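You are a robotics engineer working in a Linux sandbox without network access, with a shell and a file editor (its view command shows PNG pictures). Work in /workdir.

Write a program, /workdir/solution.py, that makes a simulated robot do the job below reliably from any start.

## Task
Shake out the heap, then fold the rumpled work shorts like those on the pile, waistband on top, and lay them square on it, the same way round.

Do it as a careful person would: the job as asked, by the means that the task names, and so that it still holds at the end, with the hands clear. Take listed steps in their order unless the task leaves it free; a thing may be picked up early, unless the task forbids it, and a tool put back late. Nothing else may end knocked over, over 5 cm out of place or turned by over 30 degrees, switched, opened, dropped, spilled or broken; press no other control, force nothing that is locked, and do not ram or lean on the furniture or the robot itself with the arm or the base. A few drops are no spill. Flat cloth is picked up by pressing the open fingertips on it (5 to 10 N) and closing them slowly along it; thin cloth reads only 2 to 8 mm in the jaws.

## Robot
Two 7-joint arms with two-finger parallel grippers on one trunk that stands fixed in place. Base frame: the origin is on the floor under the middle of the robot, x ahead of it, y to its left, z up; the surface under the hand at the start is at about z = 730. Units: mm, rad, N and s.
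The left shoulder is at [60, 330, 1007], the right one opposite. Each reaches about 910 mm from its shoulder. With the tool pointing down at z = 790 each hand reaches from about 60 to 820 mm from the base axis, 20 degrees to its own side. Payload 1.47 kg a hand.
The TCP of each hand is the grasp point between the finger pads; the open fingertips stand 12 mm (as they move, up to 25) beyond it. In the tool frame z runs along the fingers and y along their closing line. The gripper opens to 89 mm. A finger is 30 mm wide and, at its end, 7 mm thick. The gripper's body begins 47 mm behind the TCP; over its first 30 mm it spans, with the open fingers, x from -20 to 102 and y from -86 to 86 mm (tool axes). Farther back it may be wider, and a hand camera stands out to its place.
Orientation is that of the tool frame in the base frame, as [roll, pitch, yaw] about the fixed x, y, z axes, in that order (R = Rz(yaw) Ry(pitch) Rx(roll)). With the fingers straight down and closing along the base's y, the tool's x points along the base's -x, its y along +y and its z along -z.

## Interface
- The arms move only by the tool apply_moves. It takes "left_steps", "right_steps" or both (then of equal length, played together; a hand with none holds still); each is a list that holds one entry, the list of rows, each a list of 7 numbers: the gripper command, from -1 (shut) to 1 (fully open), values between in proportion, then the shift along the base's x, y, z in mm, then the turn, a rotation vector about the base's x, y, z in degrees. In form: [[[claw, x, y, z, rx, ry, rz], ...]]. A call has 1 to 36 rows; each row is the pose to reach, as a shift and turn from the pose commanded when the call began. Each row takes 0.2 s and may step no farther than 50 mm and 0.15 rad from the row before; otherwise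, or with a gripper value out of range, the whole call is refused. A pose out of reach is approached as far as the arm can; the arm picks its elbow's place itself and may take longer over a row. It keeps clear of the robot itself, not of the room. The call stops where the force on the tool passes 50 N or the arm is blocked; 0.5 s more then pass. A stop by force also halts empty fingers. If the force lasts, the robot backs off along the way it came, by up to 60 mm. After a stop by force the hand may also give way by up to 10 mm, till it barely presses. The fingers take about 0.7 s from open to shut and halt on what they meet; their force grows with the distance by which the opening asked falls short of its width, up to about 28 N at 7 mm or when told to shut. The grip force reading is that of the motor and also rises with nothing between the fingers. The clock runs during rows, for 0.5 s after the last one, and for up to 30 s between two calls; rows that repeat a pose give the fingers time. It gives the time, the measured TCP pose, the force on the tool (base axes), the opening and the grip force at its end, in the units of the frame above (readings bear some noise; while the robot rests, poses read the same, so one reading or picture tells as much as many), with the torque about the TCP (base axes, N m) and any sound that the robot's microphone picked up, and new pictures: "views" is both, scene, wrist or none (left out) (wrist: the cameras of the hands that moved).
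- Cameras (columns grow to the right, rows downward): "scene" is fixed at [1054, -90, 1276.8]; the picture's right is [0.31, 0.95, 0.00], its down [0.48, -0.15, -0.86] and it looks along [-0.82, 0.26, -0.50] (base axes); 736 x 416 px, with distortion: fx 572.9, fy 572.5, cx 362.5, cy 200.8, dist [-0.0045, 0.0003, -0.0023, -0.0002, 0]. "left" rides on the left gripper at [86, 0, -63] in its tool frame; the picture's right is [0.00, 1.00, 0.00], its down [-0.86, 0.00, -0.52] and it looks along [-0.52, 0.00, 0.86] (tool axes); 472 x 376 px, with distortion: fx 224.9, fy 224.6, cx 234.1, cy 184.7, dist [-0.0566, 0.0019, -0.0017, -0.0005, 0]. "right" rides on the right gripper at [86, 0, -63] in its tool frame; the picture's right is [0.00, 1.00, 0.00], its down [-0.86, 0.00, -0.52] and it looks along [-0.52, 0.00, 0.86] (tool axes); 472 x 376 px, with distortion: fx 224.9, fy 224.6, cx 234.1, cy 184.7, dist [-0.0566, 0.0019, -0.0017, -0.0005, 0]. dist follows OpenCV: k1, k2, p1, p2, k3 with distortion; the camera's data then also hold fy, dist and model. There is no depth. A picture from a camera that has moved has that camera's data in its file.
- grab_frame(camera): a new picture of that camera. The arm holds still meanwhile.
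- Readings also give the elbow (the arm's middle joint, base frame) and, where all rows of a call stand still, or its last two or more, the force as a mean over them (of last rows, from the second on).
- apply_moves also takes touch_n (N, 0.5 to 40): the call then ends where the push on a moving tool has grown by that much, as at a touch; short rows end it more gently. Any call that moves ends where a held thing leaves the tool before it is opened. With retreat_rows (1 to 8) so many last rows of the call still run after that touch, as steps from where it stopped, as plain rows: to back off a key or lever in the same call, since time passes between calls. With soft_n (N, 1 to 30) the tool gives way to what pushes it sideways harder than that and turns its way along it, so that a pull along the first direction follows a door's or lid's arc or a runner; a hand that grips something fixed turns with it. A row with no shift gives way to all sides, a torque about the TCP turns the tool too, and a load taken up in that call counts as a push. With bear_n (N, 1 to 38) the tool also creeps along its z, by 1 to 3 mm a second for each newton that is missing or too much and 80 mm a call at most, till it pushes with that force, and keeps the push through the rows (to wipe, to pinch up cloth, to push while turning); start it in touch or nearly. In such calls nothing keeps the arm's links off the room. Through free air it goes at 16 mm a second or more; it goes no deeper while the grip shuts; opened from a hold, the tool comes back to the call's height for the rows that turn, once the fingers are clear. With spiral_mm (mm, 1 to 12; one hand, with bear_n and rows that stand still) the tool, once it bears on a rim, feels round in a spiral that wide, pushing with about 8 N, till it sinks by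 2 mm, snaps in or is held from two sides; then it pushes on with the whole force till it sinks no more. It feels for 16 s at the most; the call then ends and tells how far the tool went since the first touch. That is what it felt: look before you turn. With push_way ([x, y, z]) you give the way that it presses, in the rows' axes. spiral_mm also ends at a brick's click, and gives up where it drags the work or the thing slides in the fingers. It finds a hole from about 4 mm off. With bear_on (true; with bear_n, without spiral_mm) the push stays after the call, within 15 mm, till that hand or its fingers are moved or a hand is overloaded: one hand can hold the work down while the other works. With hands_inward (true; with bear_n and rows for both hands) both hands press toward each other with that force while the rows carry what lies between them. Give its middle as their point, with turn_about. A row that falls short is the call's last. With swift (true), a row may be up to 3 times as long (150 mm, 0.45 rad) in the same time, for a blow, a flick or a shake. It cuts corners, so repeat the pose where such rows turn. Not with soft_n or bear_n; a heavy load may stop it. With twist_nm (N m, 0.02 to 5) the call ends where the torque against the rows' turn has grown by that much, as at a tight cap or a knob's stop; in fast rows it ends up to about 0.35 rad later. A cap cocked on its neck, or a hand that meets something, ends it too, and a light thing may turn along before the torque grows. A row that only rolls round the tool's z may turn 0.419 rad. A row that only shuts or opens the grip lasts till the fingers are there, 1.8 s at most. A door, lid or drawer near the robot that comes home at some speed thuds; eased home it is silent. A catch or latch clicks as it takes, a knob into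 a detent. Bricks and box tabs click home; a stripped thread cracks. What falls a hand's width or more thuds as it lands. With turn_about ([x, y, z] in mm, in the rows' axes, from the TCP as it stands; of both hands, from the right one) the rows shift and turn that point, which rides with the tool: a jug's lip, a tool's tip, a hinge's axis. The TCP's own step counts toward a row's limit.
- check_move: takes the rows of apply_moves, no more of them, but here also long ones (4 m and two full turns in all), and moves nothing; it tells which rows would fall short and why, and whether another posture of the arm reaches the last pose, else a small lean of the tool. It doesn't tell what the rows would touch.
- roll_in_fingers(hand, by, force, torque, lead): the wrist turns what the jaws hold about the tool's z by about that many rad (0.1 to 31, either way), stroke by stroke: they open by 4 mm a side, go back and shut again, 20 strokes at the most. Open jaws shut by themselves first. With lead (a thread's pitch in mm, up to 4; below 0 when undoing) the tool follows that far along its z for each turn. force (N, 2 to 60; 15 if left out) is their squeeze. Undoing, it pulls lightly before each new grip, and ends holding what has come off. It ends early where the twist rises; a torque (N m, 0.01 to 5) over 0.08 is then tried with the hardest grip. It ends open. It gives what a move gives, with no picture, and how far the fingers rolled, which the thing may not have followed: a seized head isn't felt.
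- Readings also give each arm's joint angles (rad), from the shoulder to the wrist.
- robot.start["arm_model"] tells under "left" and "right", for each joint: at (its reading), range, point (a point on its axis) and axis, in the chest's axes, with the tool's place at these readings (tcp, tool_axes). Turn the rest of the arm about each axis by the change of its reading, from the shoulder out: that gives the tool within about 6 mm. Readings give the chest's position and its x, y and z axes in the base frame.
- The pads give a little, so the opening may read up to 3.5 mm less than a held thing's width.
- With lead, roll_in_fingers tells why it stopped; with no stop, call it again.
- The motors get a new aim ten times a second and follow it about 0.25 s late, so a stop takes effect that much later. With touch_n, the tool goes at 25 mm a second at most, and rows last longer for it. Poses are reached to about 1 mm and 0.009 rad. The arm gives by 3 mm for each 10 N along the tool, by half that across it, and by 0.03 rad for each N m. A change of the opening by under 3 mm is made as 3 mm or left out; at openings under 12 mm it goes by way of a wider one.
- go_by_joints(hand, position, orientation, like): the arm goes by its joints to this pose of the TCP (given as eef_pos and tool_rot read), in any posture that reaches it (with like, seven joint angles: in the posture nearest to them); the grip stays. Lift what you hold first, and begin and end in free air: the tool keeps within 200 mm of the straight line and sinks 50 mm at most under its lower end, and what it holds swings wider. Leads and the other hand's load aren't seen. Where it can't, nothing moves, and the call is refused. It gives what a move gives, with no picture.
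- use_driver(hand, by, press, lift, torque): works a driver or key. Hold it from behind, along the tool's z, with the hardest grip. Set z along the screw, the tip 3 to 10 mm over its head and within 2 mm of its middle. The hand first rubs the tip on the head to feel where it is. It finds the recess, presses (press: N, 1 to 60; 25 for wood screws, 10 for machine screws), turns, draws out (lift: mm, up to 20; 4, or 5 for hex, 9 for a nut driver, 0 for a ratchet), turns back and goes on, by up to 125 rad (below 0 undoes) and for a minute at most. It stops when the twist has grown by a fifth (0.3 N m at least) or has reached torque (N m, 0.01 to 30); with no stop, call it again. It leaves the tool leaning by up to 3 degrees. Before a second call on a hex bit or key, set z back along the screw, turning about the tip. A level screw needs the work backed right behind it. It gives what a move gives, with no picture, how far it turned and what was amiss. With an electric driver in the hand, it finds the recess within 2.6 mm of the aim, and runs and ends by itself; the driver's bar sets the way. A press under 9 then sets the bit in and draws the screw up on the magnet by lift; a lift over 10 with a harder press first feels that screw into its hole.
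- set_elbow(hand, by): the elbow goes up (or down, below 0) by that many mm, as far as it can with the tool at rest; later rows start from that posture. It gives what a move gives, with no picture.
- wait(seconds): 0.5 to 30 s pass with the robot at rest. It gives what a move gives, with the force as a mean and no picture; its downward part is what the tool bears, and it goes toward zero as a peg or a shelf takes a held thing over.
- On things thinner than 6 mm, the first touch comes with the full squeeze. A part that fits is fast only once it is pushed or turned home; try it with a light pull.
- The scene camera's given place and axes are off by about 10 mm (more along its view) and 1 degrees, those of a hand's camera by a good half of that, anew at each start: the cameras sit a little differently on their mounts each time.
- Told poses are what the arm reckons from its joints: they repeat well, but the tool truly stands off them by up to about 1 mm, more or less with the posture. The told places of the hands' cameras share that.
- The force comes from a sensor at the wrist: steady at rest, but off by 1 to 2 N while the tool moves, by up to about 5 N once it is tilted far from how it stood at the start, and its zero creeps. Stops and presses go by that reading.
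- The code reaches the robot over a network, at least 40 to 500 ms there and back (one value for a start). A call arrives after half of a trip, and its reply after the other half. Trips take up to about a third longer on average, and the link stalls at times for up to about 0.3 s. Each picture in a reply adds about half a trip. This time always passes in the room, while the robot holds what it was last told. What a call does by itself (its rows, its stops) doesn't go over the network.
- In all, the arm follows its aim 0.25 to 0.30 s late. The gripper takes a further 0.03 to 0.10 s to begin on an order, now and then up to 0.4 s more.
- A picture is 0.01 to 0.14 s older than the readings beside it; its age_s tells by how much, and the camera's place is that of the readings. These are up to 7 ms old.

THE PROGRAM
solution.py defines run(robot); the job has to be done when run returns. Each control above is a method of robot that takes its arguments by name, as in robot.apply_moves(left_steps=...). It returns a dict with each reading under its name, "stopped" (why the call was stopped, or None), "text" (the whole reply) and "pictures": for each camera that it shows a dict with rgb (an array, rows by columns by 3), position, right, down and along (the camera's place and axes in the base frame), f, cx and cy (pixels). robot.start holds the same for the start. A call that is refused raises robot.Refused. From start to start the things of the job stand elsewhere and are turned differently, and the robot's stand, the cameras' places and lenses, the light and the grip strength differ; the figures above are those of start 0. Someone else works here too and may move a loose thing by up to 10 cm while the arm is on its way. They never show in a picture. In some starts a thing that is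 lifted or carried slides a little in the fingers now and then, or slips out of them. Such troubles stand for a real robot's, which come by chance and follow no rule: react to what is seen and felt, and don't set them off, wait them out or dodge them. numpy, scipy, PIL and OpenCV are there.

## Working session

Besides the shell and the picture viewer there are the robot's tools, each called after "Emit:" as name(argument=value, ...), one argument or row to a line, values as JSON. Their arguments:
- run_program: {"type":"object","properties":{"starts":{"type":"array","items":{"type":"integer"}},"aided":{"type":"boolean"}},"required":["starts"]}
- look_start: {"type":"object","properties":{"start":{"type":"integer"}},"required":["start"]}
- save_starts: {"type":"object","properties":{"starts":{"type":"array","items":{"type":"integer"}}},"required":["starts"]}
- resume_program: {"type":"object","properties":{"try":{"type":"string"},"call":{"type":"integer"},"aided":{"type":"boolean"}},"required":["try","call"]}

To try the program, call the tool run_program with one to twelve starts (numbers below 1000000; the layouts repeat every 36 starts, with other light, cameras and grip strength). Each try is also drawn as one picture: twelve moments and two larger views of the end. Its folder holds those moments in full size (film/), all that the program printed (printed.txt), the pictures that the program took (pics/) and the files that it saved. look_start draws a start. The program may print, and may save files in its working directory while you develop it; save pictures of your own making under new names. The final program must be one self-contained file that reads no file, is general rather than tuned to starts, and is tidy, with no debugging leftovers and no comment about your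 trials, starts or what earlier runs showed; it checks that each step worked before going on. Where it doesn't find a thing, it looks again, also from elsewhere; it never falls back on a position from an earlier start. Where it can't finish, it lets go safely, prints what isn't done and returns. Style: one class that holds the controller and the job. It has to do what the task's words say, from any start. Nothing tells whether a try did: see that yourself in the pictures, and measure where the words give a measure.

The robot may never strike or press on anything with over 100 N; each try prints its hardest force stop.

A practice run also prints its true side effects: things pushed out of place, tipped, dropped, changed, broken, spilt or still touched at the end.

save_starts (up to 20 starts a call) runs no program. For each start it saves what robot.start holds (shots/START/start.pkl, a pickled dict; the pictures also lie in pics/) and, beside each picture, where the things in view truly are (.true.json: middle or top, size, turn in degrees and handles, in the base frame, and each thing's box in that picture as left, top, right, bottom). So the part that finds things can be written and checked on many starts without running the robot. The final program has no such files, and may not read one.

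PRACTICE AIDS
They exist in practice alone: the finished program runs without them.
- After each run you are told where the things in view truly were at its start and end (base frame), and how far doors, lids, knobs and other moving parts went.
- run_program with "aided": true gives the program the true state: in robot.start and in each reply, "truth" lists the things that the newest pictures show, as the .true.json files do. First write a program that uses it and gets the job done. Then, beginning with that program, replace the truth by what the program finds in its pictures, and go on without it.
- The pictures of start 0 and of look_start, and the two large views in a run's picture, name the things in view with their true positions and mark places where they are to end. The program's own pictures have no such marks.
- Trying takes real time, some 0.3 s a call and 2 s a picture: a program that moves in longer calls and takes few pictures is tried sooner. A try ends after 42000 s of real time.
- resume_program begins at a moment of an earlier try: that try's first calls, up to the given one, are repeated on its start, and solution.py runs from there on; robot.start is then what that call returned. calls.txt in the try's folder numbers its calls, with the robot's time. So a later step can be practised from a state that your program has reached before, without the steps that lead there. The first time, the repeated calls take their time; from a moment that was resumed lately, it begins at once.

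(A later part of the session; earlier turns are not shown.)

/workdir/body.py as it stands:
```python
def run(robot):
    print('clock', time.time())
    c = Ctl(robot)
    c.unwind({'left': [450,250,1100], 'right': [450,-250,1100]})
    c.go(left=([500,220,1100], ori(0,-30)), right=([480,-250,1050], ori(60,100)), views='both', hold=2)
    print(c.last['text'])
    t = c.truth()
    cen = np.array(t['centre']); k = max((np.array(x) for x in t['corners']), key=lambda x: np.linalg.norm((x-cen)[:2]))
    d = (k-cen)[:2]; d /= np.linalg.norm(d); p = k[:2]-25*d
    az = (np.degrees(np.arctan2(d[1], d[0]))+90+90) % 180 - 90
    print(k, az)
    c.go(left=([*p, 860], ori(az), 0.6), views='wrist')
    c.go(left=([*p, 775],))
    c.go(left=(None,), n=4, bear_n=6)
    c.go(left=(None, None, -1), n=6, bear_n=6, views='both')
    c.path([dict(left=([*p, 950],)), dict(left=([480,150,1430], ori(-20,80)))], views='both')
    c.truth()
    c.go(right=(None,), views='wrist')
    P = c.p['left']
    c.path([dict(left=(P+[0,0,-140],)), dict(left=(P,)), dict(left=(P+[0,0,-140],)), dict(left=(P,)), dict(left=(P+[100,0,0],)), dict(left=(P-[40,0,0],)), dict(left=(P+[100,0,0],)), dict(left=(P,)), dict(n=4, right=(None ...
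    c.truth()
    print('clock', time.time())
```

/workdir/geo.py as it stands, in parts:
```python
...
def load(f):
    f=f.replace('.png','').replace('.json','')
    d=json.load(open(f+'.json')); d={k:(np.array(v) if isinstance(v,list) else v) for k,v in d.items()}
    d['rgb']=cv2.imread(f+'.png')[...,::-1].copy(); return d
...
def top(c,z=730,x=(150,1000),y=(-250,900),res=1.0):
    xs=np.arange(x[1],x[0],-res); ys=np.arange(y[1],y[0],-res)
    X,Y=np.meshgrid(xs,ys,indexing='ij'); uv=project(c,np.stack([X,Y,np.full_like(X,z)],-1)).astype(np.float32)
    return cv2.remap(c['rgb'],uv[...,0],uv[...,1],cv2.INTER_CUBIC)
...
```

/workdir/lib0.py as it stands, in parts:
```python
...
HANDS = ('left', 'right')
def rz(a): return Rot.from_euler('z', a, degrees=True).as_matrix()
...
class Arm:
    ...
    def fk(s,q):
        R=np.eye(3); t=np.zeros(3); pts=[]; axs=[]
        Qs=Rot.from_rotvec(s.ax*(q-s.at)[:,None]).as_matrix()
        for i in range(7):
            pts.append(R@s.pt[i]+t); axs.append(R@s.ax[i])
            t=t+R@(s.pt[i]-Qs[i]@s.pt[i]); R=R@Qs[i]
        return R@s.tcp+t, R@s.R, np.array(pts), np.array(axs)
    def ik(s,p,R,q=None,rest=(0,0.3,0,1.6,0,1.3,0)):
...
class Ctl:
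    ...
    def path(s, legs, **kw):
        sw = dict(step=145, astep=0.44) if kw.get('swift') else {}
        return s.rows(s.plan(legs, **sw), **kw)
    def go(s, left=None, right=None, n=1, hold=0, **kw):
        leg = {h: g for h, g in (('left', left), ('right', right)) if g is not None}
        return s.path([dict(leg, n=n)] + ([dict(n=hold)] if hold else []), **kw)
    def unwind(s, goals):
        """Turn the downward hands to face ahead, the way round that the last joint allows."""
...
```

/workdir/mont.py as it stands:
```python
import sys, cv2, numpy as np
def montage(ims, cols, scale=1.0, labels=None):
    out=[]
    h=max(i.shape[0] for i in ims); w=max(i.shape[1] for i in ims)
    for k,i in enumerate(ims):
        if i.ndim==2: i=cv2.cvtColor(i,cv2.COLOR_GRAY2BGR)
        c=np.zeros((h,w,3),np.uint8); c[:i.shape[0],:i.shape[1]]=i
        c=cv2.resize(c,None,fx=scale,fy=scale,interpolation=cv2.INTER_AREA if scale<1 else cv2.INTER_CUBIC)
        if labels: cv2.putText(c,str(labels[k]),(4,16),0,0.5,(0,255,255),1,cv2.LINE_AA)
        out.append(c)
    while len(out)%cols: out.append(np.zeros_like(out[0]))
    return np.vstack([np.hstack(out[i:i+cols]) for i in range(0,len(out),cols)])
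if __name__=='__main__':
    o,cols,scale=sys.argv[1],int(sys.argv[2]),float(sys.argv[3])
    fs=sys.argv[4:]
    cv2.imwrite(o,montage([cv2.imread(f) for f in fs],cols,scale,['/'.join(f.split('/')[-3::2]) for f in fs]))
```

View /workdir/tmp/a.png

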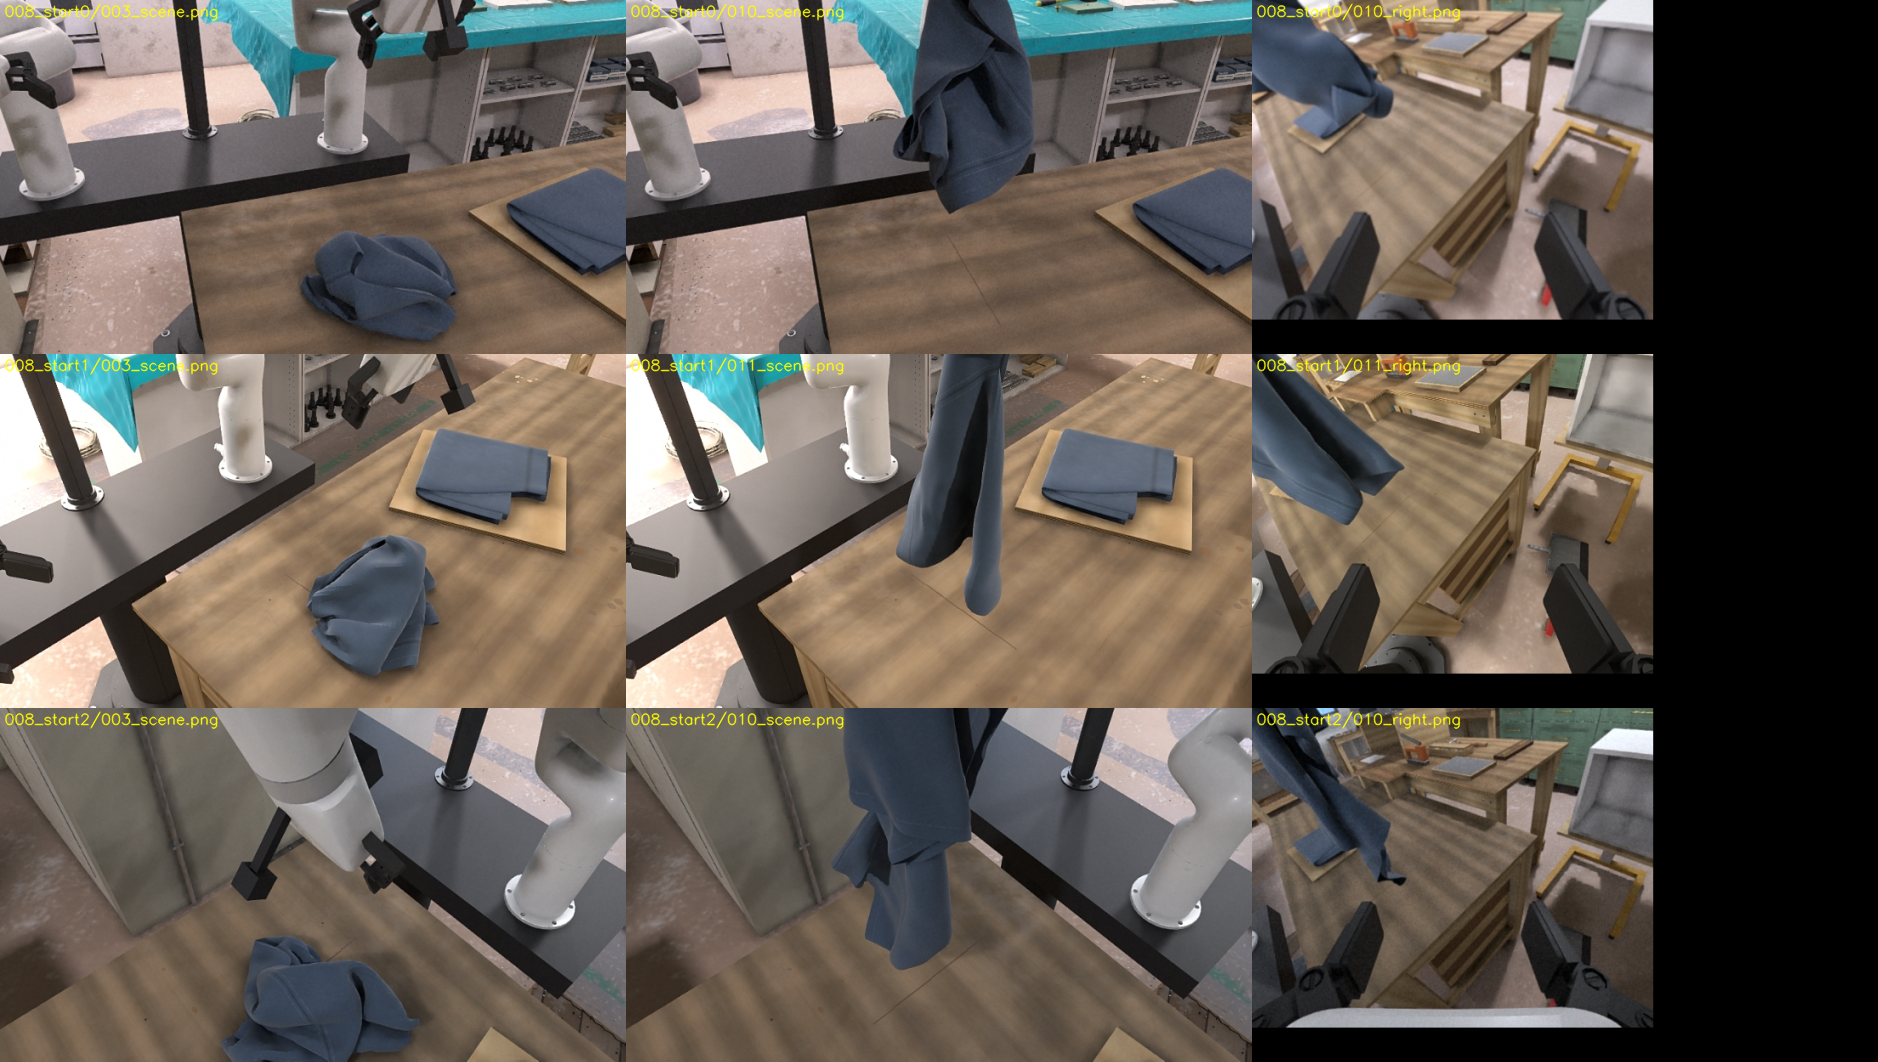

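```bash
cd /workdir
python3 - <<'E'
import pickle,numpy as np,cv2
from scipy.spatial.transform import Rotation as Rot
from mont import montage
ims=[]
for i in range(36):
    s=pickle.load(open(f'shots/{i}/start.pkl','rb'))
    o=[]
    for h in('left','right'):
        c=s['pictures'][h]; R=Rot.from_euler('xyz',s[h+'_tool_rot']).as_matrix()
        o.append((np.round(R.T@(c['position']-s[h+'_eef_pos'])).tolist(),np.round(R.T@c['along'],2).tolist(),round(c['f']),c['rgb'].shape[:2]))
    if i<36: print(i,o[0],'same' if abs(np.array(o[0][0])-o[1][0]).max()<2 else o[1],np.round(s['left_eef_pos']),np.round(s['right_eef_pos']), s['left_joint angles'][6], s['right_joint angles'][6])
    im=cv2.GaussianBlur(s['pictures']['left']['rgb'].astype(np.float32),(0,0),1)+6
    k=np.log(im[...,2]/im[...,0])
    ims.append(cv2.applyColorMap(np.clip(128+k*160,0,255).astype(np.uint8),cv2.COLORMAP_TURBO))
cv2.imwrite('tmp/a.png',montage(ims,9,0.4))
E
```

```text
0 ([87.0, 1.0, -64.0], [-0.52, -0.0, 0.86], 225, (376, 472)) same [ 379.  265. 1060.] [ 388.  -51. 1048.] -2.344 -2.447
1 ([86.0, -1.0, -64.0], [-0.52, -0.0, 0.85], 225, (376, 472)) same [ 438.  304. 1024.] [ 388.  -49. 1071.] -2.806 -2.443
2 ([86.0, 0.0, -64.0], [-0.52, -0.0, 0.86], 225, (376, 472)) same [ 384.  257. 1072.] [ 498. -102. 1047.] -2.574 -2.649
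3 ([86.0, -0.0, -64.0], [-0.52, 0.0, 0.86], 225, (376, 472)) same [ 394.  373. 1073.] [459. -60. 981.] 2.573 -2.545
4 ([86.0, 1.0, -64.0], [-0.52, -0.0, 0.86], 225, (376, 472)) same [ 387.  254. 1073.] [497. -56. 973.] -2.574 -2.515
5 ([86.0, 0.0, -64.0], [-0.52, 0.0, 0.86], 225, (376, 472)) ([88.0, 0.0, -62.0], [-0.52, 0.0, 0.86], 225, (376, 472)) [ 374.  273. 1070.] [462. -19. 969.] -2.66 -2.452
6 ([87.0, -0.0, -64.0], [-0.52, -0.0, 0.86], 225, (376, 472)) same [ 470.  377. 1056.] [ 462.  -20. 1057.] 2.936 -2.473
7 ([86.0, 0.0, -64.0], [-0.52, -0.0, 0.86], 225, (376, 472)) same [ 489.  414. 1001.] [ 390.  -30. 1046.] 2.833 -2.41
8 ([86.0, 1.0, -64.0], [-0.52, 0.0, 0.86], 225, (376, 472)) same [ 485.  404. 1004.] [ 389.  -47. 1064.] 2.59 -2.44
9 ([86.0, 0.0, -64.0], [-0.52, 0.0, 0.86], 225, (376, 472)) same [ 394.  353. 1058.] [460. -54. 997.] -2.707 -2.534
10 ([86.0, -0.0, -64.0], [-0.52, -0.0, 0.86], 225, (376, 472)) same [486. 353. 987.] [564. -28. 974.] -2.588 -2.456
11 ([86.0, -0.0, -64.0], [-0.52, -0.0, 0.86], 225, (376, 472)) same [ 455.  352. 1069.] [453. -94. 998.] 3.007 -2.604
12 ([87.0, 1.0, -63.0], [-0.52, -0.0, 0.86], 225, (376, 472)) same [ 489.  328. 1028.] [ 460.  -51. 1006.] -2.527 -2.531
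13 ([86.0, -1.0, -64.0], [-0.52, 0.0, 0.86], 225, (376, 472)) same [470. 400. 968.] [550. -98. 969.] 2.608 -2.539
14 ([86.0, 1.0, -64.0], [-0.52, -0.0, 0.86], 225, (376, 472)) same [ 424.  324. 1045.] [ 461.  -45. 1014.] -2.784 -2.522
15 ([86.0, 1.0, -64.0], [-0.52, 0.0, 0.86], 225, (376, 472)) same [ 482.  422. 1003.] [ 453.  -96. 1051.] 2.845 -2.608
16 ([87.0, 0.0, -64.0], [-0.51, 0.0, 0.86], 225, (376, 472)) same [504. 397. 973.] [458. -68. 976.] 2.731 -2.559
17 ([87.0, 0.0, -64.0], [-0.52, 0.0, 0.86], 225, (376, 472)) same [ 437.  307. 1041.] [462. -24. 978.] -2.808 -2.47
18 ([85.0, -0.0, -64.0], [-0.52, -0.0, 0.86], 225, (376, 472)) same [ 416.  386. 1043.] [ 459.  -54. 1005.] 2.721 -2.534
19 ([85.0, -0.0, -64.0], [-0.52, -0.0, 0.86], 225, (376, 472)) same [ 402.  350. 1043.] [ 538.  -32. 1004.] 2.651 -2.47
20 ([87.0, -0.0, -63.0], [-0.52, -0.0, 0.86], 225, (376, 472)) ([85.0, -0.0, -64.0], [-0.52, -0.0, 0.86], 225, (376, 472)) [ 407.  346. 1038.] [457. -75. 984.] 2.716 -2.571
21 ([87.0, -0.0, -64.0], [-0.52, 0.0, 0.85], 225, (376, 472)) same [499. 377. 986.] [532. -24. 987.] 2.663 -2.463
22 ([86.0, -1.0, -64.0], [-0.52, 0.0, 0.86], 225, (376, 472)) same [ 422.  328. 1014.] [ 461.  -50. 1019.] 2.735 -2.525
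23 ([85.0, -1.0, -64.0], [-0.52, 0.0, 0.86], 225, (376, 472)) same [ 430.  388. 1006.] [ 461.  -44. 1036.] 2.883 -2.517
24 ([86.0, -0.0, -64.0], [-0.51, 0.0, 0.86], 225, (376, 472)) same [ 481.  424. 1032.] [ 461.  -38. 1011.] 2.623 -2.499
25 ([86.0, -1.0, -64.0], [-0.52, 0.0, 0.86], 225, (376, 472)) same [478. 310. 971.] [ 390.  -35. 1059.] -2.475 -2.421
26 ([86.0, 1.0, -64.0], [-0.52, -0.0, 0.86], 225, (376, 472)) same [ 467.  406. 1016.] [ 458.  -64. 1034.] 2.597 -2.553
27 ([86.0, -0.0, -64.0], [-0.52, -0.0, 0.86], 225, (376, 472)) same [ 445.  324. 1013.] [529. -27. 994.] -2.878 -2.457
28 ([87.0, -1.0, -64.0], [-0.52, 0.0, 0.86], 225, (376, 472)) same [ 463.  434. 1073.] [457. -71. 985.] 2.559 -2.566
29 ([86.0, -1.0, -64.0], [-0.52, -0.0, 0.86], 225, (376, 472)) same [442. 300. 983.] [462. -17. 980.] -2.808 -2.452
30 ([87.0, -1.0, -64.0], [-0.52, 0.0, 0.86], 225, (376, 472)) same [481. 436. 991.] [ 456.  -77. 1027.] 2.63 -2.576
31 ([87.0, -1.0, -64.0], [-0.52, 0.0, 0.86], 225, (376, 472)) same [ 434.  311. 1024.] [ 462.  -26. 1054.] -2.805 -2.48
32 ([86.0, 1.0, -64.0], [-0.52, 0.0, 0.86], 225, (376, 472)) same [ 450.  437. 1065.] [462. -37. 964.] 2.74 -2.489
33 ([87.0, -0.0, -64.0], [-0.52, 0.0, 0.86], 225, (376, 472)) same [ 369.  279. 1073.] [ 452. -100. 1039.] -2.628 -2.616
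34 ([87.0, 0.0, -64.0], [-0.52, 0.0, 0.86], 225, (376, 472)) same [473. 432. 980.] [ 460.  -55. 1005.] 2.752 -2.538
35 ([87.0, 0.0, -65.0], [-0.52, 0.0, 0.86], 225, (376, 472)) same [ 385.  256. 1072.] [ 453.  -94. 1000.] -2.578 -2.604
```

View /workdir/tmp/a.png

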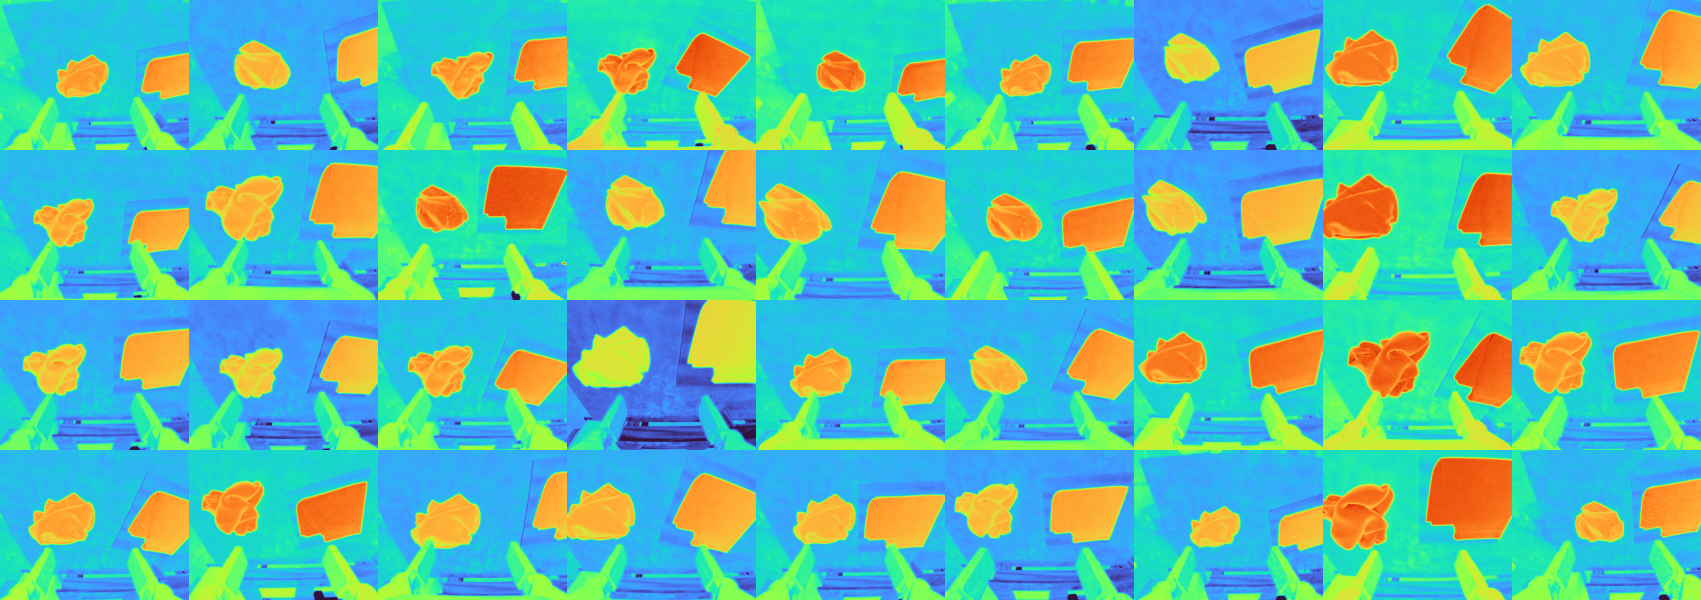

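```bash
cd /workdir; cat >> lib0.py <<'E'
def eye(cam, target, spin=0.0):
    """Tool pose whose camera stands at cam and has target a little above the picture's middle; spin = heading of the picture's top."""
    cam = np.array(cam, float); a = np.array(target, float)-cam; a /= np.linalg.norm(a)
    up = rz(spin) @ [1.0, 0, 0]; up = up-a*(up@a); up /= np.linalg.norm(up)
    t = np.radians(31-12)
    z = a*np.cos(t)+up*np.sin(t); x = up*np.cos(t)-a*np.sin(t)
    z = a*np.cos(t)+up*np.sin(t)
    R = np.column_stack([x, np.cross(z, x), z])
    return cam-R@[86.0, 0, -63.0], R
E
cat > tmp/t.py <<'E'
import sys; sys.path.insert(0,'/workdir')
from lib0 import *
s=pickle.load(open('shots/11/start.pkl','rb'))
A={h:Arm(s['arm_model'][h],np.array([0,0,1007.])) for h in HANDS}
L=[((560,560,1200),(540,600,730),0),((520,620,1100),(540,500,730),60),((620,420,1150),(500,480,730),-60),((480,330,1150),(560,400,730),-10),((700,300,1100),(520,380,730),0),((560,200,1250),(560,200,730),0)]
Rr=[((560,-100,1200),(500,100,730),20),((520,-50,1100),(500,100,730),80),((620,50,1150),(450,100,730),-30),((520,-150,1150),(520,150,730),30),((680,0,1100),(450,100,730),20),((500,-200,1150),(450,-100,730),0)]
for h,V in (('left',L),('right',Rr)):
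  for v in V:
    p,R=eye(*v); q,e=A[h].ik(p,R); pts=A[h].fk(q)[2]; print(h,p.round(),(R@[-.52,0,.86]).round(2),q.round(2),round(e,1),round(np.linalg.norm(pts[4]-pts[0])))
E
python3 tmp/t.py
cat > body.py <<'E'
def run(robot):
    c = Ctl(robot)
    c.unwind({'left': [450,400,1100], 'right': [450,-200,1100]})
    L=[((560,560,1200),(540,600,730),0),((520,620,1100),(540,500,730),60),((620,420,1150),(500,480,730),-60),((480,330,1150),(560,400,730),-10),((700,380,1100),(520,420,730),0),((560,300,1250),(560,250,730),0)]
    Rr=[((560,-20,1200),(500,100,730),20),((520,-20,1100),(500,100,730),80),((620,20,1150),(450,100,730),-30),((560,-150,1150),(520,150,730),30),((680,-50,1100),(450,100,730),20),((560,-200,1150),(450,-100,730),0)]
    for l, r in zip(L, Rr):
        c.go(left=eye(*l), right=eye(*r), hold=2, views='wrist')
        print(c.last['left_elbow'], c.last['right_elbow'], c.last['left_joint angles'], c.last['right_joint angles'])
E
cat lib0.py body.py > solution.py
```

```text
left [ 496.  567. 1115.] [-0.25  0.08 -0.97] [-0.52 -0.17 -0.01  1.89  0.08  1.13 -0.57] 0.0 477
left [ 492.  543. 1031.] [-0.06 -0.48 -0.88] [-0.51 -0.13 -0.01  2.05  0.15  1.04  0.48] 0.0 442
left [ 569.  484. 1082.] [-0.36  0.32 -0.88] [-0.35  0.36  0.01  1.23  0.1   1.71 -1.38] 0.0 594
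left [ 437.  356. 1056.] [-0.02  0.2  -0.98] [-0.07 -0.74  0.02  2.61 -0.07  0.76 -0.23] 0.0 295
left [ 607.  311. 1048.] [-0.61  0.17 -0.78] [ 0.14  0.37 -0.02  1.32 -0.19  1.59  0.14] 0.0 582
left [ 499.  200. 1162.] [-0.21  0.   -0.98] [ 0.32 -0.29  0.01  1.89 -0.11  1.24  0.36] 0.0 479
right [ 492.  -86. 1119.] [-0.31  0.31 -0.9 ] [ 0.41 -0.24 -0.04  2.02  0.44  1.02 -0.08] 0.0 449
right [503. -73. 997.] [-0.09  0.18 -0.99] [ 0.3  -0.02 -0.01  2.13  0.85  0.97 -1.54] 0.0 422
right [ 540.   90. 1092.] [-0.53  0.21 -0.83] [ 0.7   0.74  0.03  0.64 -0.    1.86  1.25] 29.6 644
right [ 465. -120. 1064.] [-0.19  0.5  -0.85] [ 0.43 -0.44 -0.14  2.43  0.83  0.75 -0.57] 0.0 345
right [ 586.   -9. 1050.] [-0.67  0.12 -0.74] [0.34 0.58 0.06 1.06 0.4  1.58 0.01] 0.0 614
right [ 430. -181. 1072.] [-0.32  0.22 -0.93] [ 0.34 -0.5  -0.03  2.3   0.16  1.07  0.28] 0.0 380
```

Emit:
run_program(
  starts=[7,14,21,31],
)

```text
start 7: the program ran to its end; ended at 21 s after 7 calls; force stops 0; side effects: none; picture: runs/009_start7/film.png
truly, at the start (base frame, mm): blue work shorts middle [545.0, 196.0, 763.0], its own corners (two of the hem, then the upper outer ends) [[596.0, 187.0, 731.0], [591.0, 305.0, 731.0], [482.0, 318.0, 733.0], [456.0, 169.0, 733.0]], the middle of its top edge [528.0, 273.0, 731.0], 18% lying open; folded blue work shorts middle [522.0, 681.0, 766.0], turned -109.0 degrees; folded blue work shorts middle [525.0, 694.0, 750.0], turned -112.0 degrees; clothes board middle [527.0, 684.0, 736.0], turned -110.0 degrees
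truly, at the end (base frame, mm): blue work shorts middle [545.0, 196.0, 763.0], its own corners (two of the hem, then the upper outer ends) [[596.0, 187.0, 731.0], [591.0, 305.0, 731.0], [482.0, 318.0, 733.0], [456.0, 169.0, 733.0]], the middle of its top edge [528.0, 273.0, 731.0], 18% lying open
 t 5.5 real 5 l [450, 399, 1100] F[0.1, -0.1, -0.5] w88.9/0.0 r [450, -200, 1100] F[0.1, -0.9, 0.1] w88.9/0.0
 t 7.3 real 3 l [496, 568, 1115] F[0.7, 0.0, -1.0] w88.9/0.1 r [492, -20, 1117] F[-0.1, 0.5, 0.7] w88.9/0.0
[65.9, 324.0, 1305.1] [78.9, -313.8, 1303.9] [-0.714, -0.173, 0.164, 1.894, 0.12, 1.131, -0.597] [0.393, -0.098, 0.147, 1.843, 0.25, 1.054, 0.152]
 t 10.0 real 3 l [492, 544, 1032] F[0.4, 0.0, -0.3] w88.9/0.0 r [504, -50, 999] F[0.1, 1.1, 1.9] w88.9/0.1
[76.9, 330.2, 1304.0] [109.0, -311.9, 1300.0] [-0.749, -0.133, 0.222, 2.049, 0.187, 1.047, 0.449] [0.387, -0.002, -0.026, 2.086, 0.752, 0.935, -1.421]
 t 13.8 real 4 l [570, 484, 1082] F[-0.2, -0.3, -0.6] w88.9/0.0 r [539, 62, 1092] F[0.2, 0.1, -0.2] w88.9/0.0 right hand out of reach, approached as far as the arm can: row 15 (row 15: the arm is stretched; short by 4.0 mm and 0.035 rad)
[195.2, 408.1, 1261.0] [260.0, -176.0, 1164.9] [-0.67, 0.386, 0.449, 1.227, -0.04, 1.712, -1.281] [0.658, 0.833, -0.005, 0.433, 0.068, 1.927, 1.162]
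 t 16.9 real 4 l [437, 357, 1056] F[1.5, -0.1, -0.2] w88.9/0.1 r [497, -123, 1069] F[0.3, 1.3, 1.9] w88.9/0.0
[-74.1, 188.0, 1232.1] [37.1, -366.0, 1302.0] [-0.682, -0.866, 0.513, 2.583, 0.541, 0.869, -0.707] [0.585, -0.298, -0.34, 2.265, 0.768, 0.85, -0.546]
 t 18.9 real 3 l [607, 386, 1048] F[0.0, 0.1, 0.4] w88.9/0.0 r [587, -52, 1049] F[0.2, 0.7, 1.2] w88.9/0.1
[217.2, 412.1, 1246.2] [223.8, -258.0, 1245.1] [-0.728, 0.524, 0.977, 1.304, -0.51, 1.667, 0.204] [0.51, 0.473, -0.335, 1.267, 0.674, 1.567, -0.206]
 t 20.8 real 3 l [499, 292, 1163] F[0.6, -0.9, -0.8] w88.9/0.1 r [479, -185, 1082] F[0.8, 0.0, 0.3] w88.9/0.1
[22.0, 212.0, 1278.1] [50.1, -360.1, 1303.0] [-0.977, -0.548, 0.721, 1.925, 0.538, 1.356, -0.304] [0.635, -0.251, -0.354, 2.005, 0.124, 1.232, 0.262]

start 14: the program ran to its end; ended at 22 s after 7 calls; force stops 0; side effects: none; picture: runs/009_start14/film.png
truly, at the start (base frame, mm): blue work shorts middle [544.0, 224.0, 763.0], its own corners (two of the hem, then the upper outer ends) [[494.0, 234.0, 731.0], [499.0, 115.0, 731.0], [607.0, 102.0, 733.0], [634.0, 252.0, 733.0]], the middle of its top edge [562.0, 147.0, 731.0], 18% lying open; folded blue work shorts middle [589.0, 586.0, 766.0], turned -73.0 degrees; folded blue work shorts middle [580.0, 594.0, 750.0], turned -76.0 degrees; clothes board middle [591.0, 592.0, 736.0], turned -75.0 degrees
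truly, at the end (base frame, mm): blue work shorts middle [544.0, 224.0, 763.0], its own corners (two of the hem, then the upper outer ends) [[494.0, 234.0, 731.0], [499.0, 115.0, 731.0], [607.0, 102.0, 733.0], [634.0, 252.0, 733.0]], the middle of its top edge [562.0, 147.0, 731.0], 18% lying open
 t 5.5 real 5 l [450, 399, 1100] F[-0.1, 0.0, -0.2] w88.8/0.1 r [450, -201, 1100] F[-0.1, -0.5, -0.2] w88.8/0.1
 t 7.4 real 3 l [495, 567, 1116] F[-0.2, 0.2, 0.0] w88.8/0.2 r [492, -20, 1117] F[0.5, 0.5, 0.6] w88.8/0.2
[42.9, 366.0, 1301.9] [79.1, -315.1, 1303.9] [0.202, -0.223, -0.648, 1.895, -0.093, 1.129, -0.438] [0.426, -0.096, 0.113, 1.843, 0.244, 1.054, 0.15]
 t 10.3 real 3 l [493, 543, 1031] F[-0.1, 0.3, 0.0] w88.8/0.0 r [504, -50, 999] F[0.0, 0.4, 1.5] w88.8/0.1
[62.1, 357.9, 1303.0] [108.0, -312.1, 1299.9] [0.087, -0.152, -0.564, 2.053, 0.049, 1.035, 0.56] [0.421, -0.002, -0.059, 2.087, 0.75, 0.935, -1.419]
 t 14.2 real 5 l [569, 484, 1082] F[-0.2, 0.3, 0.0] w88.8/0.2 r [539, 61, 1094] F[-0.6, 0.0, 0.0] w88.8/0.0 right hand out of reach, approached as far as the arm can: row 15 (row 15: the arm is stretched; short by 4.0 mm and 0.035 rad)
[215.0, 352.1, 1259.8] [259.0, -175.9, 1166.7] [0.023, 0.394, -0.513, 1.22, 0.281, 1.742, -1.494] [0.675, 0.829, -0.08, 0.438, 0.131, 1.927, 1.154]
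 t 17.5 real 4 l [438, 356, 1056] F[-0.1, 0.3, 0.0] w88.8/0.0 r [498, -123, 1067] F[1.0, 1.1, 1.7] w88.8/0.0
[-99.1, 336.1, 1257.9] [39.0, -373.0, 1300.9] [0.021, -0.742, -0.047, 2.606, -0.164, 0.77, -0.15] [0.658, -0.309, -0.401, 2.272, 0.74, 0.826, -0.527]
 t 19.9 real 3 l [607, 386, 1048] F[-0.1, 0.0, -0.3] w88.8/0.0 r [586, -51, 1047] F[-0.1, 0.2, 1.5] w88.8/0.1
[211.8, 335.0, 1263.0] [221.1, -253.0, 1244.9] [-0.021, 0.36, -0.04, 1.33, -0.099, 1.566, -0.042] [0.562, 0.478, -0.405, 1.276, 0.703, 1.569, -0.229]
 t 22.0 real 2 l [499, 292, 1163] F[-0.1, 0.3, 0.1] w88.8/0.1 r [480, -184, 1081] F[0.2, 0.4, 0.3] w88.8/0.1
[4.0, 331.0, 1299.0] [52.9, -368.9, 1301.9] [0.03, -0.367, 0.016, 1.957, 0.086, 1.218, 0.054] [0.764, -0.269, -0.461, 2.012, 0.079, 1.22, 0.295]

start 21: the program ran to its end; ended at 21 s after 7 calls; force stops 0; side effects: none; picture: runs/009_start21/film.png
truly, at the start (base frame, mm): blue work shorts middle [545.0, 196.0, 763.0], its own corners (two of the hem, then the upper outer ends) [[596.0, 187.0, 731.0], [591.0, 305.0, 731.0], [482.0, 318.0, 733.0], [456.0, 169.0, 733.0]], the middle of its top edge [528.0, 274.0, 731.0], 18% lying open; folded blue work shorts middle [495.0, 619.0, 766.0], turned -90.0 degrees; folded blue work shorts middle [487.0, 617.0, 750.0], turned -93.0 degrees; clothes board middle [499.0, 624.0, 736.0], turned -91.0 degrees
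truly, at the end (base frame, mm): blue work shorts middle [545.0, 196.0, 763.0], its own corners (two of the hem, then the upper outer ends) [[596.0, 187.0, 731.0], [591.0, 305.0, 731.0], [482.0, 318.0, 733.0], [456.0, 169.0, 733.0]], the middle of its top edge [528.0, 274.0, 731.0], 18% lying open
 t 5.4 real 5 l [450, 400, 1099] F[0.3, -0.2, 0.0] w88.8/0.0 r [450, -200, 1100] F[0.2, -0.3, 0.3] w88.8/0.0
 t 7.2 real 3 l [495, 567, 1115] F[0.2, 0.4, -0.2] w88.8/0.0 r [492, -20, 1118] F[-0.6, -0.6, 1.2] w88.8/0.1
[72.0, 313.1, 1304.1] [76.8, -311.2, 1304.1] [-0.955, -0.187, 0.38, 1.894, 0.168, 1.136, -0.63] [0.258, -0.099, 0.272, 1.838, 0.267, 1.063, 0.134]
 t 9.8 real 3 l [493, 543, 1031] F[0.1, 0.3, 0.0] w88.8/0.1 r [504, -51, 999] F[-1.0, 0.0, 1.9] w88.8/0.0
[84.2, 319.9, 1304.0] [109.1, -312.2, 1300.0] [-1.056, -0.145, 0.513, 2.046, 0.234, 1.058, 0.414] [0.26, 0.002, 0.098, 2.084, 0.756, 0.942, -1.428]
 t 13.7 real 4 l [570, 484, 1082] F[0.1, 0.1, -0.2] w88.8/0.1 r [539, 61, 1092] F[0.0, 0.1, -0.5] w88.8/0.2 right hand out of reach, approached as far as the arm can: row 15 (row 15: the arm is stretched; short by 4.0 mm and 0.035 rad)
[192.0, 424.7, 1256.1] [263.0, -173.9, 1159.0] [-0.833, 0.433, 0.695, 1.218, -0.138, 1.726, -1.215] [0.628, 0.86, 0.127, 0.384, -0.031, 1.953, 1.199]
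 t 16.8 real 4 l [436, 356, 1057] F[0.2, 0.7, -0.4] w88.8/0.1 r [498, -123, 1069] F[-1.2, -1.1, 2.1] w88.8/0.1
[-55.9, 146.0, 1210.1] [34.1, -347.0, 1302.9] [-0.866, -0.96, 0.63, 2.566, 0.716, 0.963, -0.84] [0.353, -0.278, -0.14, 2.255, 0.841, 0.899, -0.592]
 t 18.9 real 3 l [607, 386, 1048] F[-0.1, 0.3, 0.1] w88.8/0.0 r [587, -52, 1050] F[-1.5, 0.3, 1.2] w88.8/0.1
[232.9, 240.9, 1232.9] [226.1, -275.0, 1248.1] [-2.412, -0.627, 1.955, 1.309, 0.424, 1.639, -0.38] [0.349, 0.452, -0.101, 1.279, 0.578, 1.52, -0.171]
 t 20.8 real 2 l [498, 292, 1164] F[0.1, 0.9, -0.4] w88.8/0.0 r [479, -184, 1083] F[-0.4, -0.3, 1.1] w88.8/0.1
[33.2, 184.8, 1265.0] [46.1, -343.9, 1304.0] [-1.133, -0.632, 0.789, 1.915, 0.642, 1.419, -0.384] [0.396, -0.239, -0.145, 2.005, 0.182, 1.239, 0.211]

start 31: the program ran to its end; ended at 24 s after 7 calls; force stops 0; side effects: none; picture: runs/009_start31/film.png
truly, at the start (base frame, mm): blue work shorts middle [545.0, 196.0, 763.0], its own corners (two of the hem, then the upper outer ends) [[596.0, 187.0, 731.0], [591.0, 305.0, 731.0], [482.0, 318.0, 733.0], [456.0, 169.0, 733.0]], the middle of its top edge [528.0, 274.0, 731.0], 18% lying open; folded blue work shorts middle [563.0, 525.0, 766.0], turned -86.0 degrees; folded blue work shorts middle [556.0, 526.0, 750.0], turned -88.0 degrees; clothes board middle [566.0, 531.0, 736.0], turned -87.0 degrees
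truly, at the end (base frame, mm): blue work shorts middle [545.0, 196.0, 763.0], its own corners (two of the hem, then the upper outer ends) [[596.0, 187.0, 731.0], [591.0, 305.0, 731.0], [482.0, 318.0, 733.0], [456.0, 169.0, 733.0]], the middle of its top edge [528.0, 274.0, 731.0], 18% lying open
 t 5.5 real 5 l [450, 400, 1100] F[0.0, 0.0, -0.2] w88.7/0.0 r [450, -200, 1100] F[0.3, 0.1, 0.1] w88.7/0.0
 t 7.6 real 3 l [495, 568, 1115] F[0.0, -0.1, 0.1] w88.7/0.0 r [492, -20, 1117] F[0.7, 0.1, -0.1] w88.7/0.1
[44.1, 365.1, 1301.8] [78.1, -313.0, 1303.8] [0.192, -0.218, -0.641, 1.892, -0.087, 1.129, -0.447] [0.349, -0.099, 0.185, 1.845, 0.257, 1.054, 0.143]
 t 10.7 real 3 l [492, 543, 1031] F[-0.1, 0.0, -0.1] w88.7/0.0 r [504, -50, 999] F[0.2, 0.2, -0.1] w88.7/0.1
[61.0, 357.8, 1303.0] [110.0, -311.1, 1300.3] [0.079, -0.155, -0.555, 2.056, 0.049, 1.031, 0.559] [0.349, 0.002, 0.01, 2.084, 0.757, 0.941, -1.428]
 t 15.0 real 5 l [569, 484, 1081] F[0.1, -0.2, -0.1] w88.7/0.0 r [539, 61, 1092] F[0.0, 0.1, 0.2] w88.7/0.0 right hand out of reach, approached as far as the arm can: row 15 (row 15: the arm is stretched; short by 4.0 mm and 0.035 rad)
[214.0, 351.9, 1261.0] [266.2, -171.0, 1150.9] [0.021, 0.387, -0.506, 1.229, 0.274, 1.735, -1.485] [0.646, 0.888, 0.058, 0.328, 0.023, 1.977, 1.189]
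 t 18.6 real 4 l [438, 357, 1056] F[0.2, 0.0, 0.2] w88.7/0.1 r [498, -122, 1068] F[1.0, 0.2, 0.0] w88.7/0.1
[-99.0, 336.0, 1258.0] [35.0, -354.9, 1303.1] [0.019, -0.742, -0.051, 2.604, -0.152, 0.771, -0.175] [0.449, -0.284, -0.22, 2.26, 0.81, 0.876, -0.574]
 t 21.2 real 3 l [608, 386, 1049] F[0.3, 0.0, 0.2] w88.7/0.0 r [587, -52, 1048] F[-0.2, 0.0, -0.6] w88.7/0.0
[213.9, 336.0, 1262.1] [225.0, -268.0, 1247.0] [-0.024, 0.367, -0.037, 1.316, -0.098, 1.574, -0.049] [0.415, 0.457, -0.192, 1.281, 0.611, 1.531, -0.183]
 t 23.7 real 3 l [499, 292, 1163] F[0.1, 0.0, 0.2] w88.7/0.0 r [479, -184, 1082] F[0.4, -0.2, 0.0] w88.7/0.1
[3.9, 330.1, 1299.0] [46.9, -350.0, 1304.2] [0.023, -0.368, 0.017, 1.957, 0.093, 1.218, 0.042] [0.483, -0.241, -0.22, 2.007, 0.161, 1.236, 0.23]
```

```bash
cd /workdir; cat > calib.py <<'E'
import numpy as np, cv2, glob, time
from scipy.spatial.transform import Rotation as Rot
from scipy.optimize import least_squares
from geo import load
def axes(c): return np.column_stack([c['right'],c['down'],c['along']])
def norm_pts(c,uv):
    K=np.array([[c['f'],0,c['cx']],[0,c['fy'],c['cy']],[0,0,1]])
    n=cv2.undistortPointsIter(np.asarray(uv,float).reshape(-1,1,2),K,np.asarray(c['dist'],float),None,None,(3,30,1e-8)).reshape(-1,2)
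    return np.c_[n,np.ones(len(n))]
def calibrate(pics, verbose=False):
    sift=cv2.SIFT_create(contrastThreshold=0.008); F=[]
    for c in pics:
        g=cv2.cvtColor(c['rgb'],cv2.COLOR_RGB2GRAY); g=cv2.createCLAHE(2.0,(4,4)).apply(g)
        m=np.zeros(g.shape,np.uint8); m[:200]=255; m[:330,185:285]=255
        k,d=sift.detectAndCompute(g,m); F.append((norm_pts(c,[x.pt for x in k]),d))
    rows=[]
    for i in range(len(pics)):
        for j in range(i):
            for a,b in cv2.BFMatcher().knnMatch(F[i][1],F[j][1],k=2):
                if a.distance<0.8*b.distance: rows.append((i,j,*F[i][0][a.queryIdx],*F[j][0][a.trainIdx]))
    rows=np.array(rows); I=rows[:,0].astype(int); J=rows[:,1].astype(int); A=rows[:,2:5]; B=rows[:,5:8]
    M=np.array([axes(c) for c in pics]); P=np.array([c['position'] for c in pics])
    def tri(x,s):
        Q=M@Rot.from_rotvec(x[3:]/1000).as_matrix(); O=P+M@x[:3]
        a=np.einsum('nij,nj->ni',Q[I[s]],A[s]); b=np.einsum('nij,nj->ni',Q[J[s]],B[s])
        n=np.cross(a,b); nn=(n*n).sum(1); d=O[J[s]]-O[I[s]]
        ta=(np.cross(d,b)*n).sum(1)/nn; tb=(np.cross(d,a)*n).sum(1)/nn
        gap=(d*n).sum(1)/np.sqrt(nn)
        return gap/np.hypot(ta,tb)*225, O[I[s]]+a*ta[:,None], ta,tb
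    x=np.zeros(6); every=np.ones(len(I),bool)
    for tol in (12,3,1.2):
        r,X,ta,tb=tri(x,every); s=(abs(r)<tol)&(ta>150)&(tb>150)&(X[:,2]>-100)&(X[:,2]<1000)
        res=least_squares(lambda x:np.r_[tri(x,s)[0],x/np.array([20,20,30,30,30,30])],x,loss='cauchy',f_scale=tol/3); x=res.x
    r,X,ta,tb=tri(x,s)
    if verbose:
        cov=np.linalg.inv(res.jac.T@res.jac)*r.var()
        t=X[(abs(X[:,2]-730)<8)&(X[:,0]>240)&(X[:,1]>-70)]
        print(len(I),s.sum(),x.round(1),'sd',np.sqrt(np.diag(cov)).round(1),'rms %.2f'%r.std(),'table',len(t),np.median(t[:,2]).round(1))
    return x
def fix(c,x):
    c=dict(c); M=axes(c); c['position']=c['position']+M@x[:3]; Q=M@Rot.from_rotvec(x[3:]/1000).as_matrix()
    c['right'],c['down'],c['along']=Q.T; return c
if __name__=='__main__':
    from geo import *; from mont import montage
    ims=[]
    for st,bd in ((7,(527,684,-110)),(14,(591,592,-75)),(21,(499,624,-91)),(31,(566,531,-87))):
        for h in('right','left'):
            pics=[load(f) for f in sorted(glob.glob(f'runs/009_start{st}/pics/*_{h}.png'))]
            t=time.time(); x=calibrate(pics,True)
        kw=dict(x=(200,850),y=(250,950),res=1.4)
        for cc in (pics[1],fix(pics[1],x)):
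            im=top(cc,z=742,**kw); a=np.radians(bd[2]); u=np.array([np.cos(a),np.sin(a)]); v=np.array([-u[1],u[0]])
            for su in(-1,1):
                for sv in(-1,1):
                    p=np.array(bd[:2])+180*(su*u+sv*v); cv2.drawMarker(im,(int(round((950-p[1])/1.4)),int(round((850-p[0])/1.4))),(255,0,0),cv2.MARKER_TILTED_CROSS,9)
            ims.append(im)
    cv2.imwrite('tmp/a.png',montage(ims,4,0.9)[...,::-1])
E
python3 calib.py
```

```text
2024 980 [ 4.4 -6.2  7.5 -1.9  0.3 -9.1] sd [0.3 0.3 0.7 0.4 0.4 0.5] rms 0.46 table 292 729.3
1595 652 [-2.7  2.  -7.6 -1.4 -4.9  1.7] sd [0.7 0.8 0.6 1.7 1.4 1. ] rms 0.54 table 367 729.7
2123 1104 [ 0.4  2.   0.7 11.8  9.  10.3] sd [0.2 0.3 0.4 0.4 0.4 0.4] rms 0.40 table 337 730.6
1537 419 [ 0.1 -1.7 17.4  1.5  1.2 -6.8] sd [0.6 0.9 0.6 1.8 1.2 1.1] rms 0.54 table 144 731.4
1833 664 [-1.6  2.4 13.9  1.7  1.3  4.2] sd [0.4 0.4 0.8 0.6 0.7 0.6] rms 0.49 table 161 730.2
1671 506 [-1.5 -1.8 -0.9 -5.9 -9.8  4.5] sd [0.6 1.  0.6 2.3 1.4 0.9] rms 0.54 table 264 731.2
1771 546 [-0.4  4.2  4.7 -2.3 -6.8 -4. ] sd [0.5 0.6 1.  1.  0.9 0.7] rms 0.49 table 171 729.2
1570 488 [ 1.4 -0.1  0.1 -2.  -6.2  6.8] sd [0.6 0.9 0.6 1.6 1.2 0.9] rms 0.54 table 204 730.0
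```

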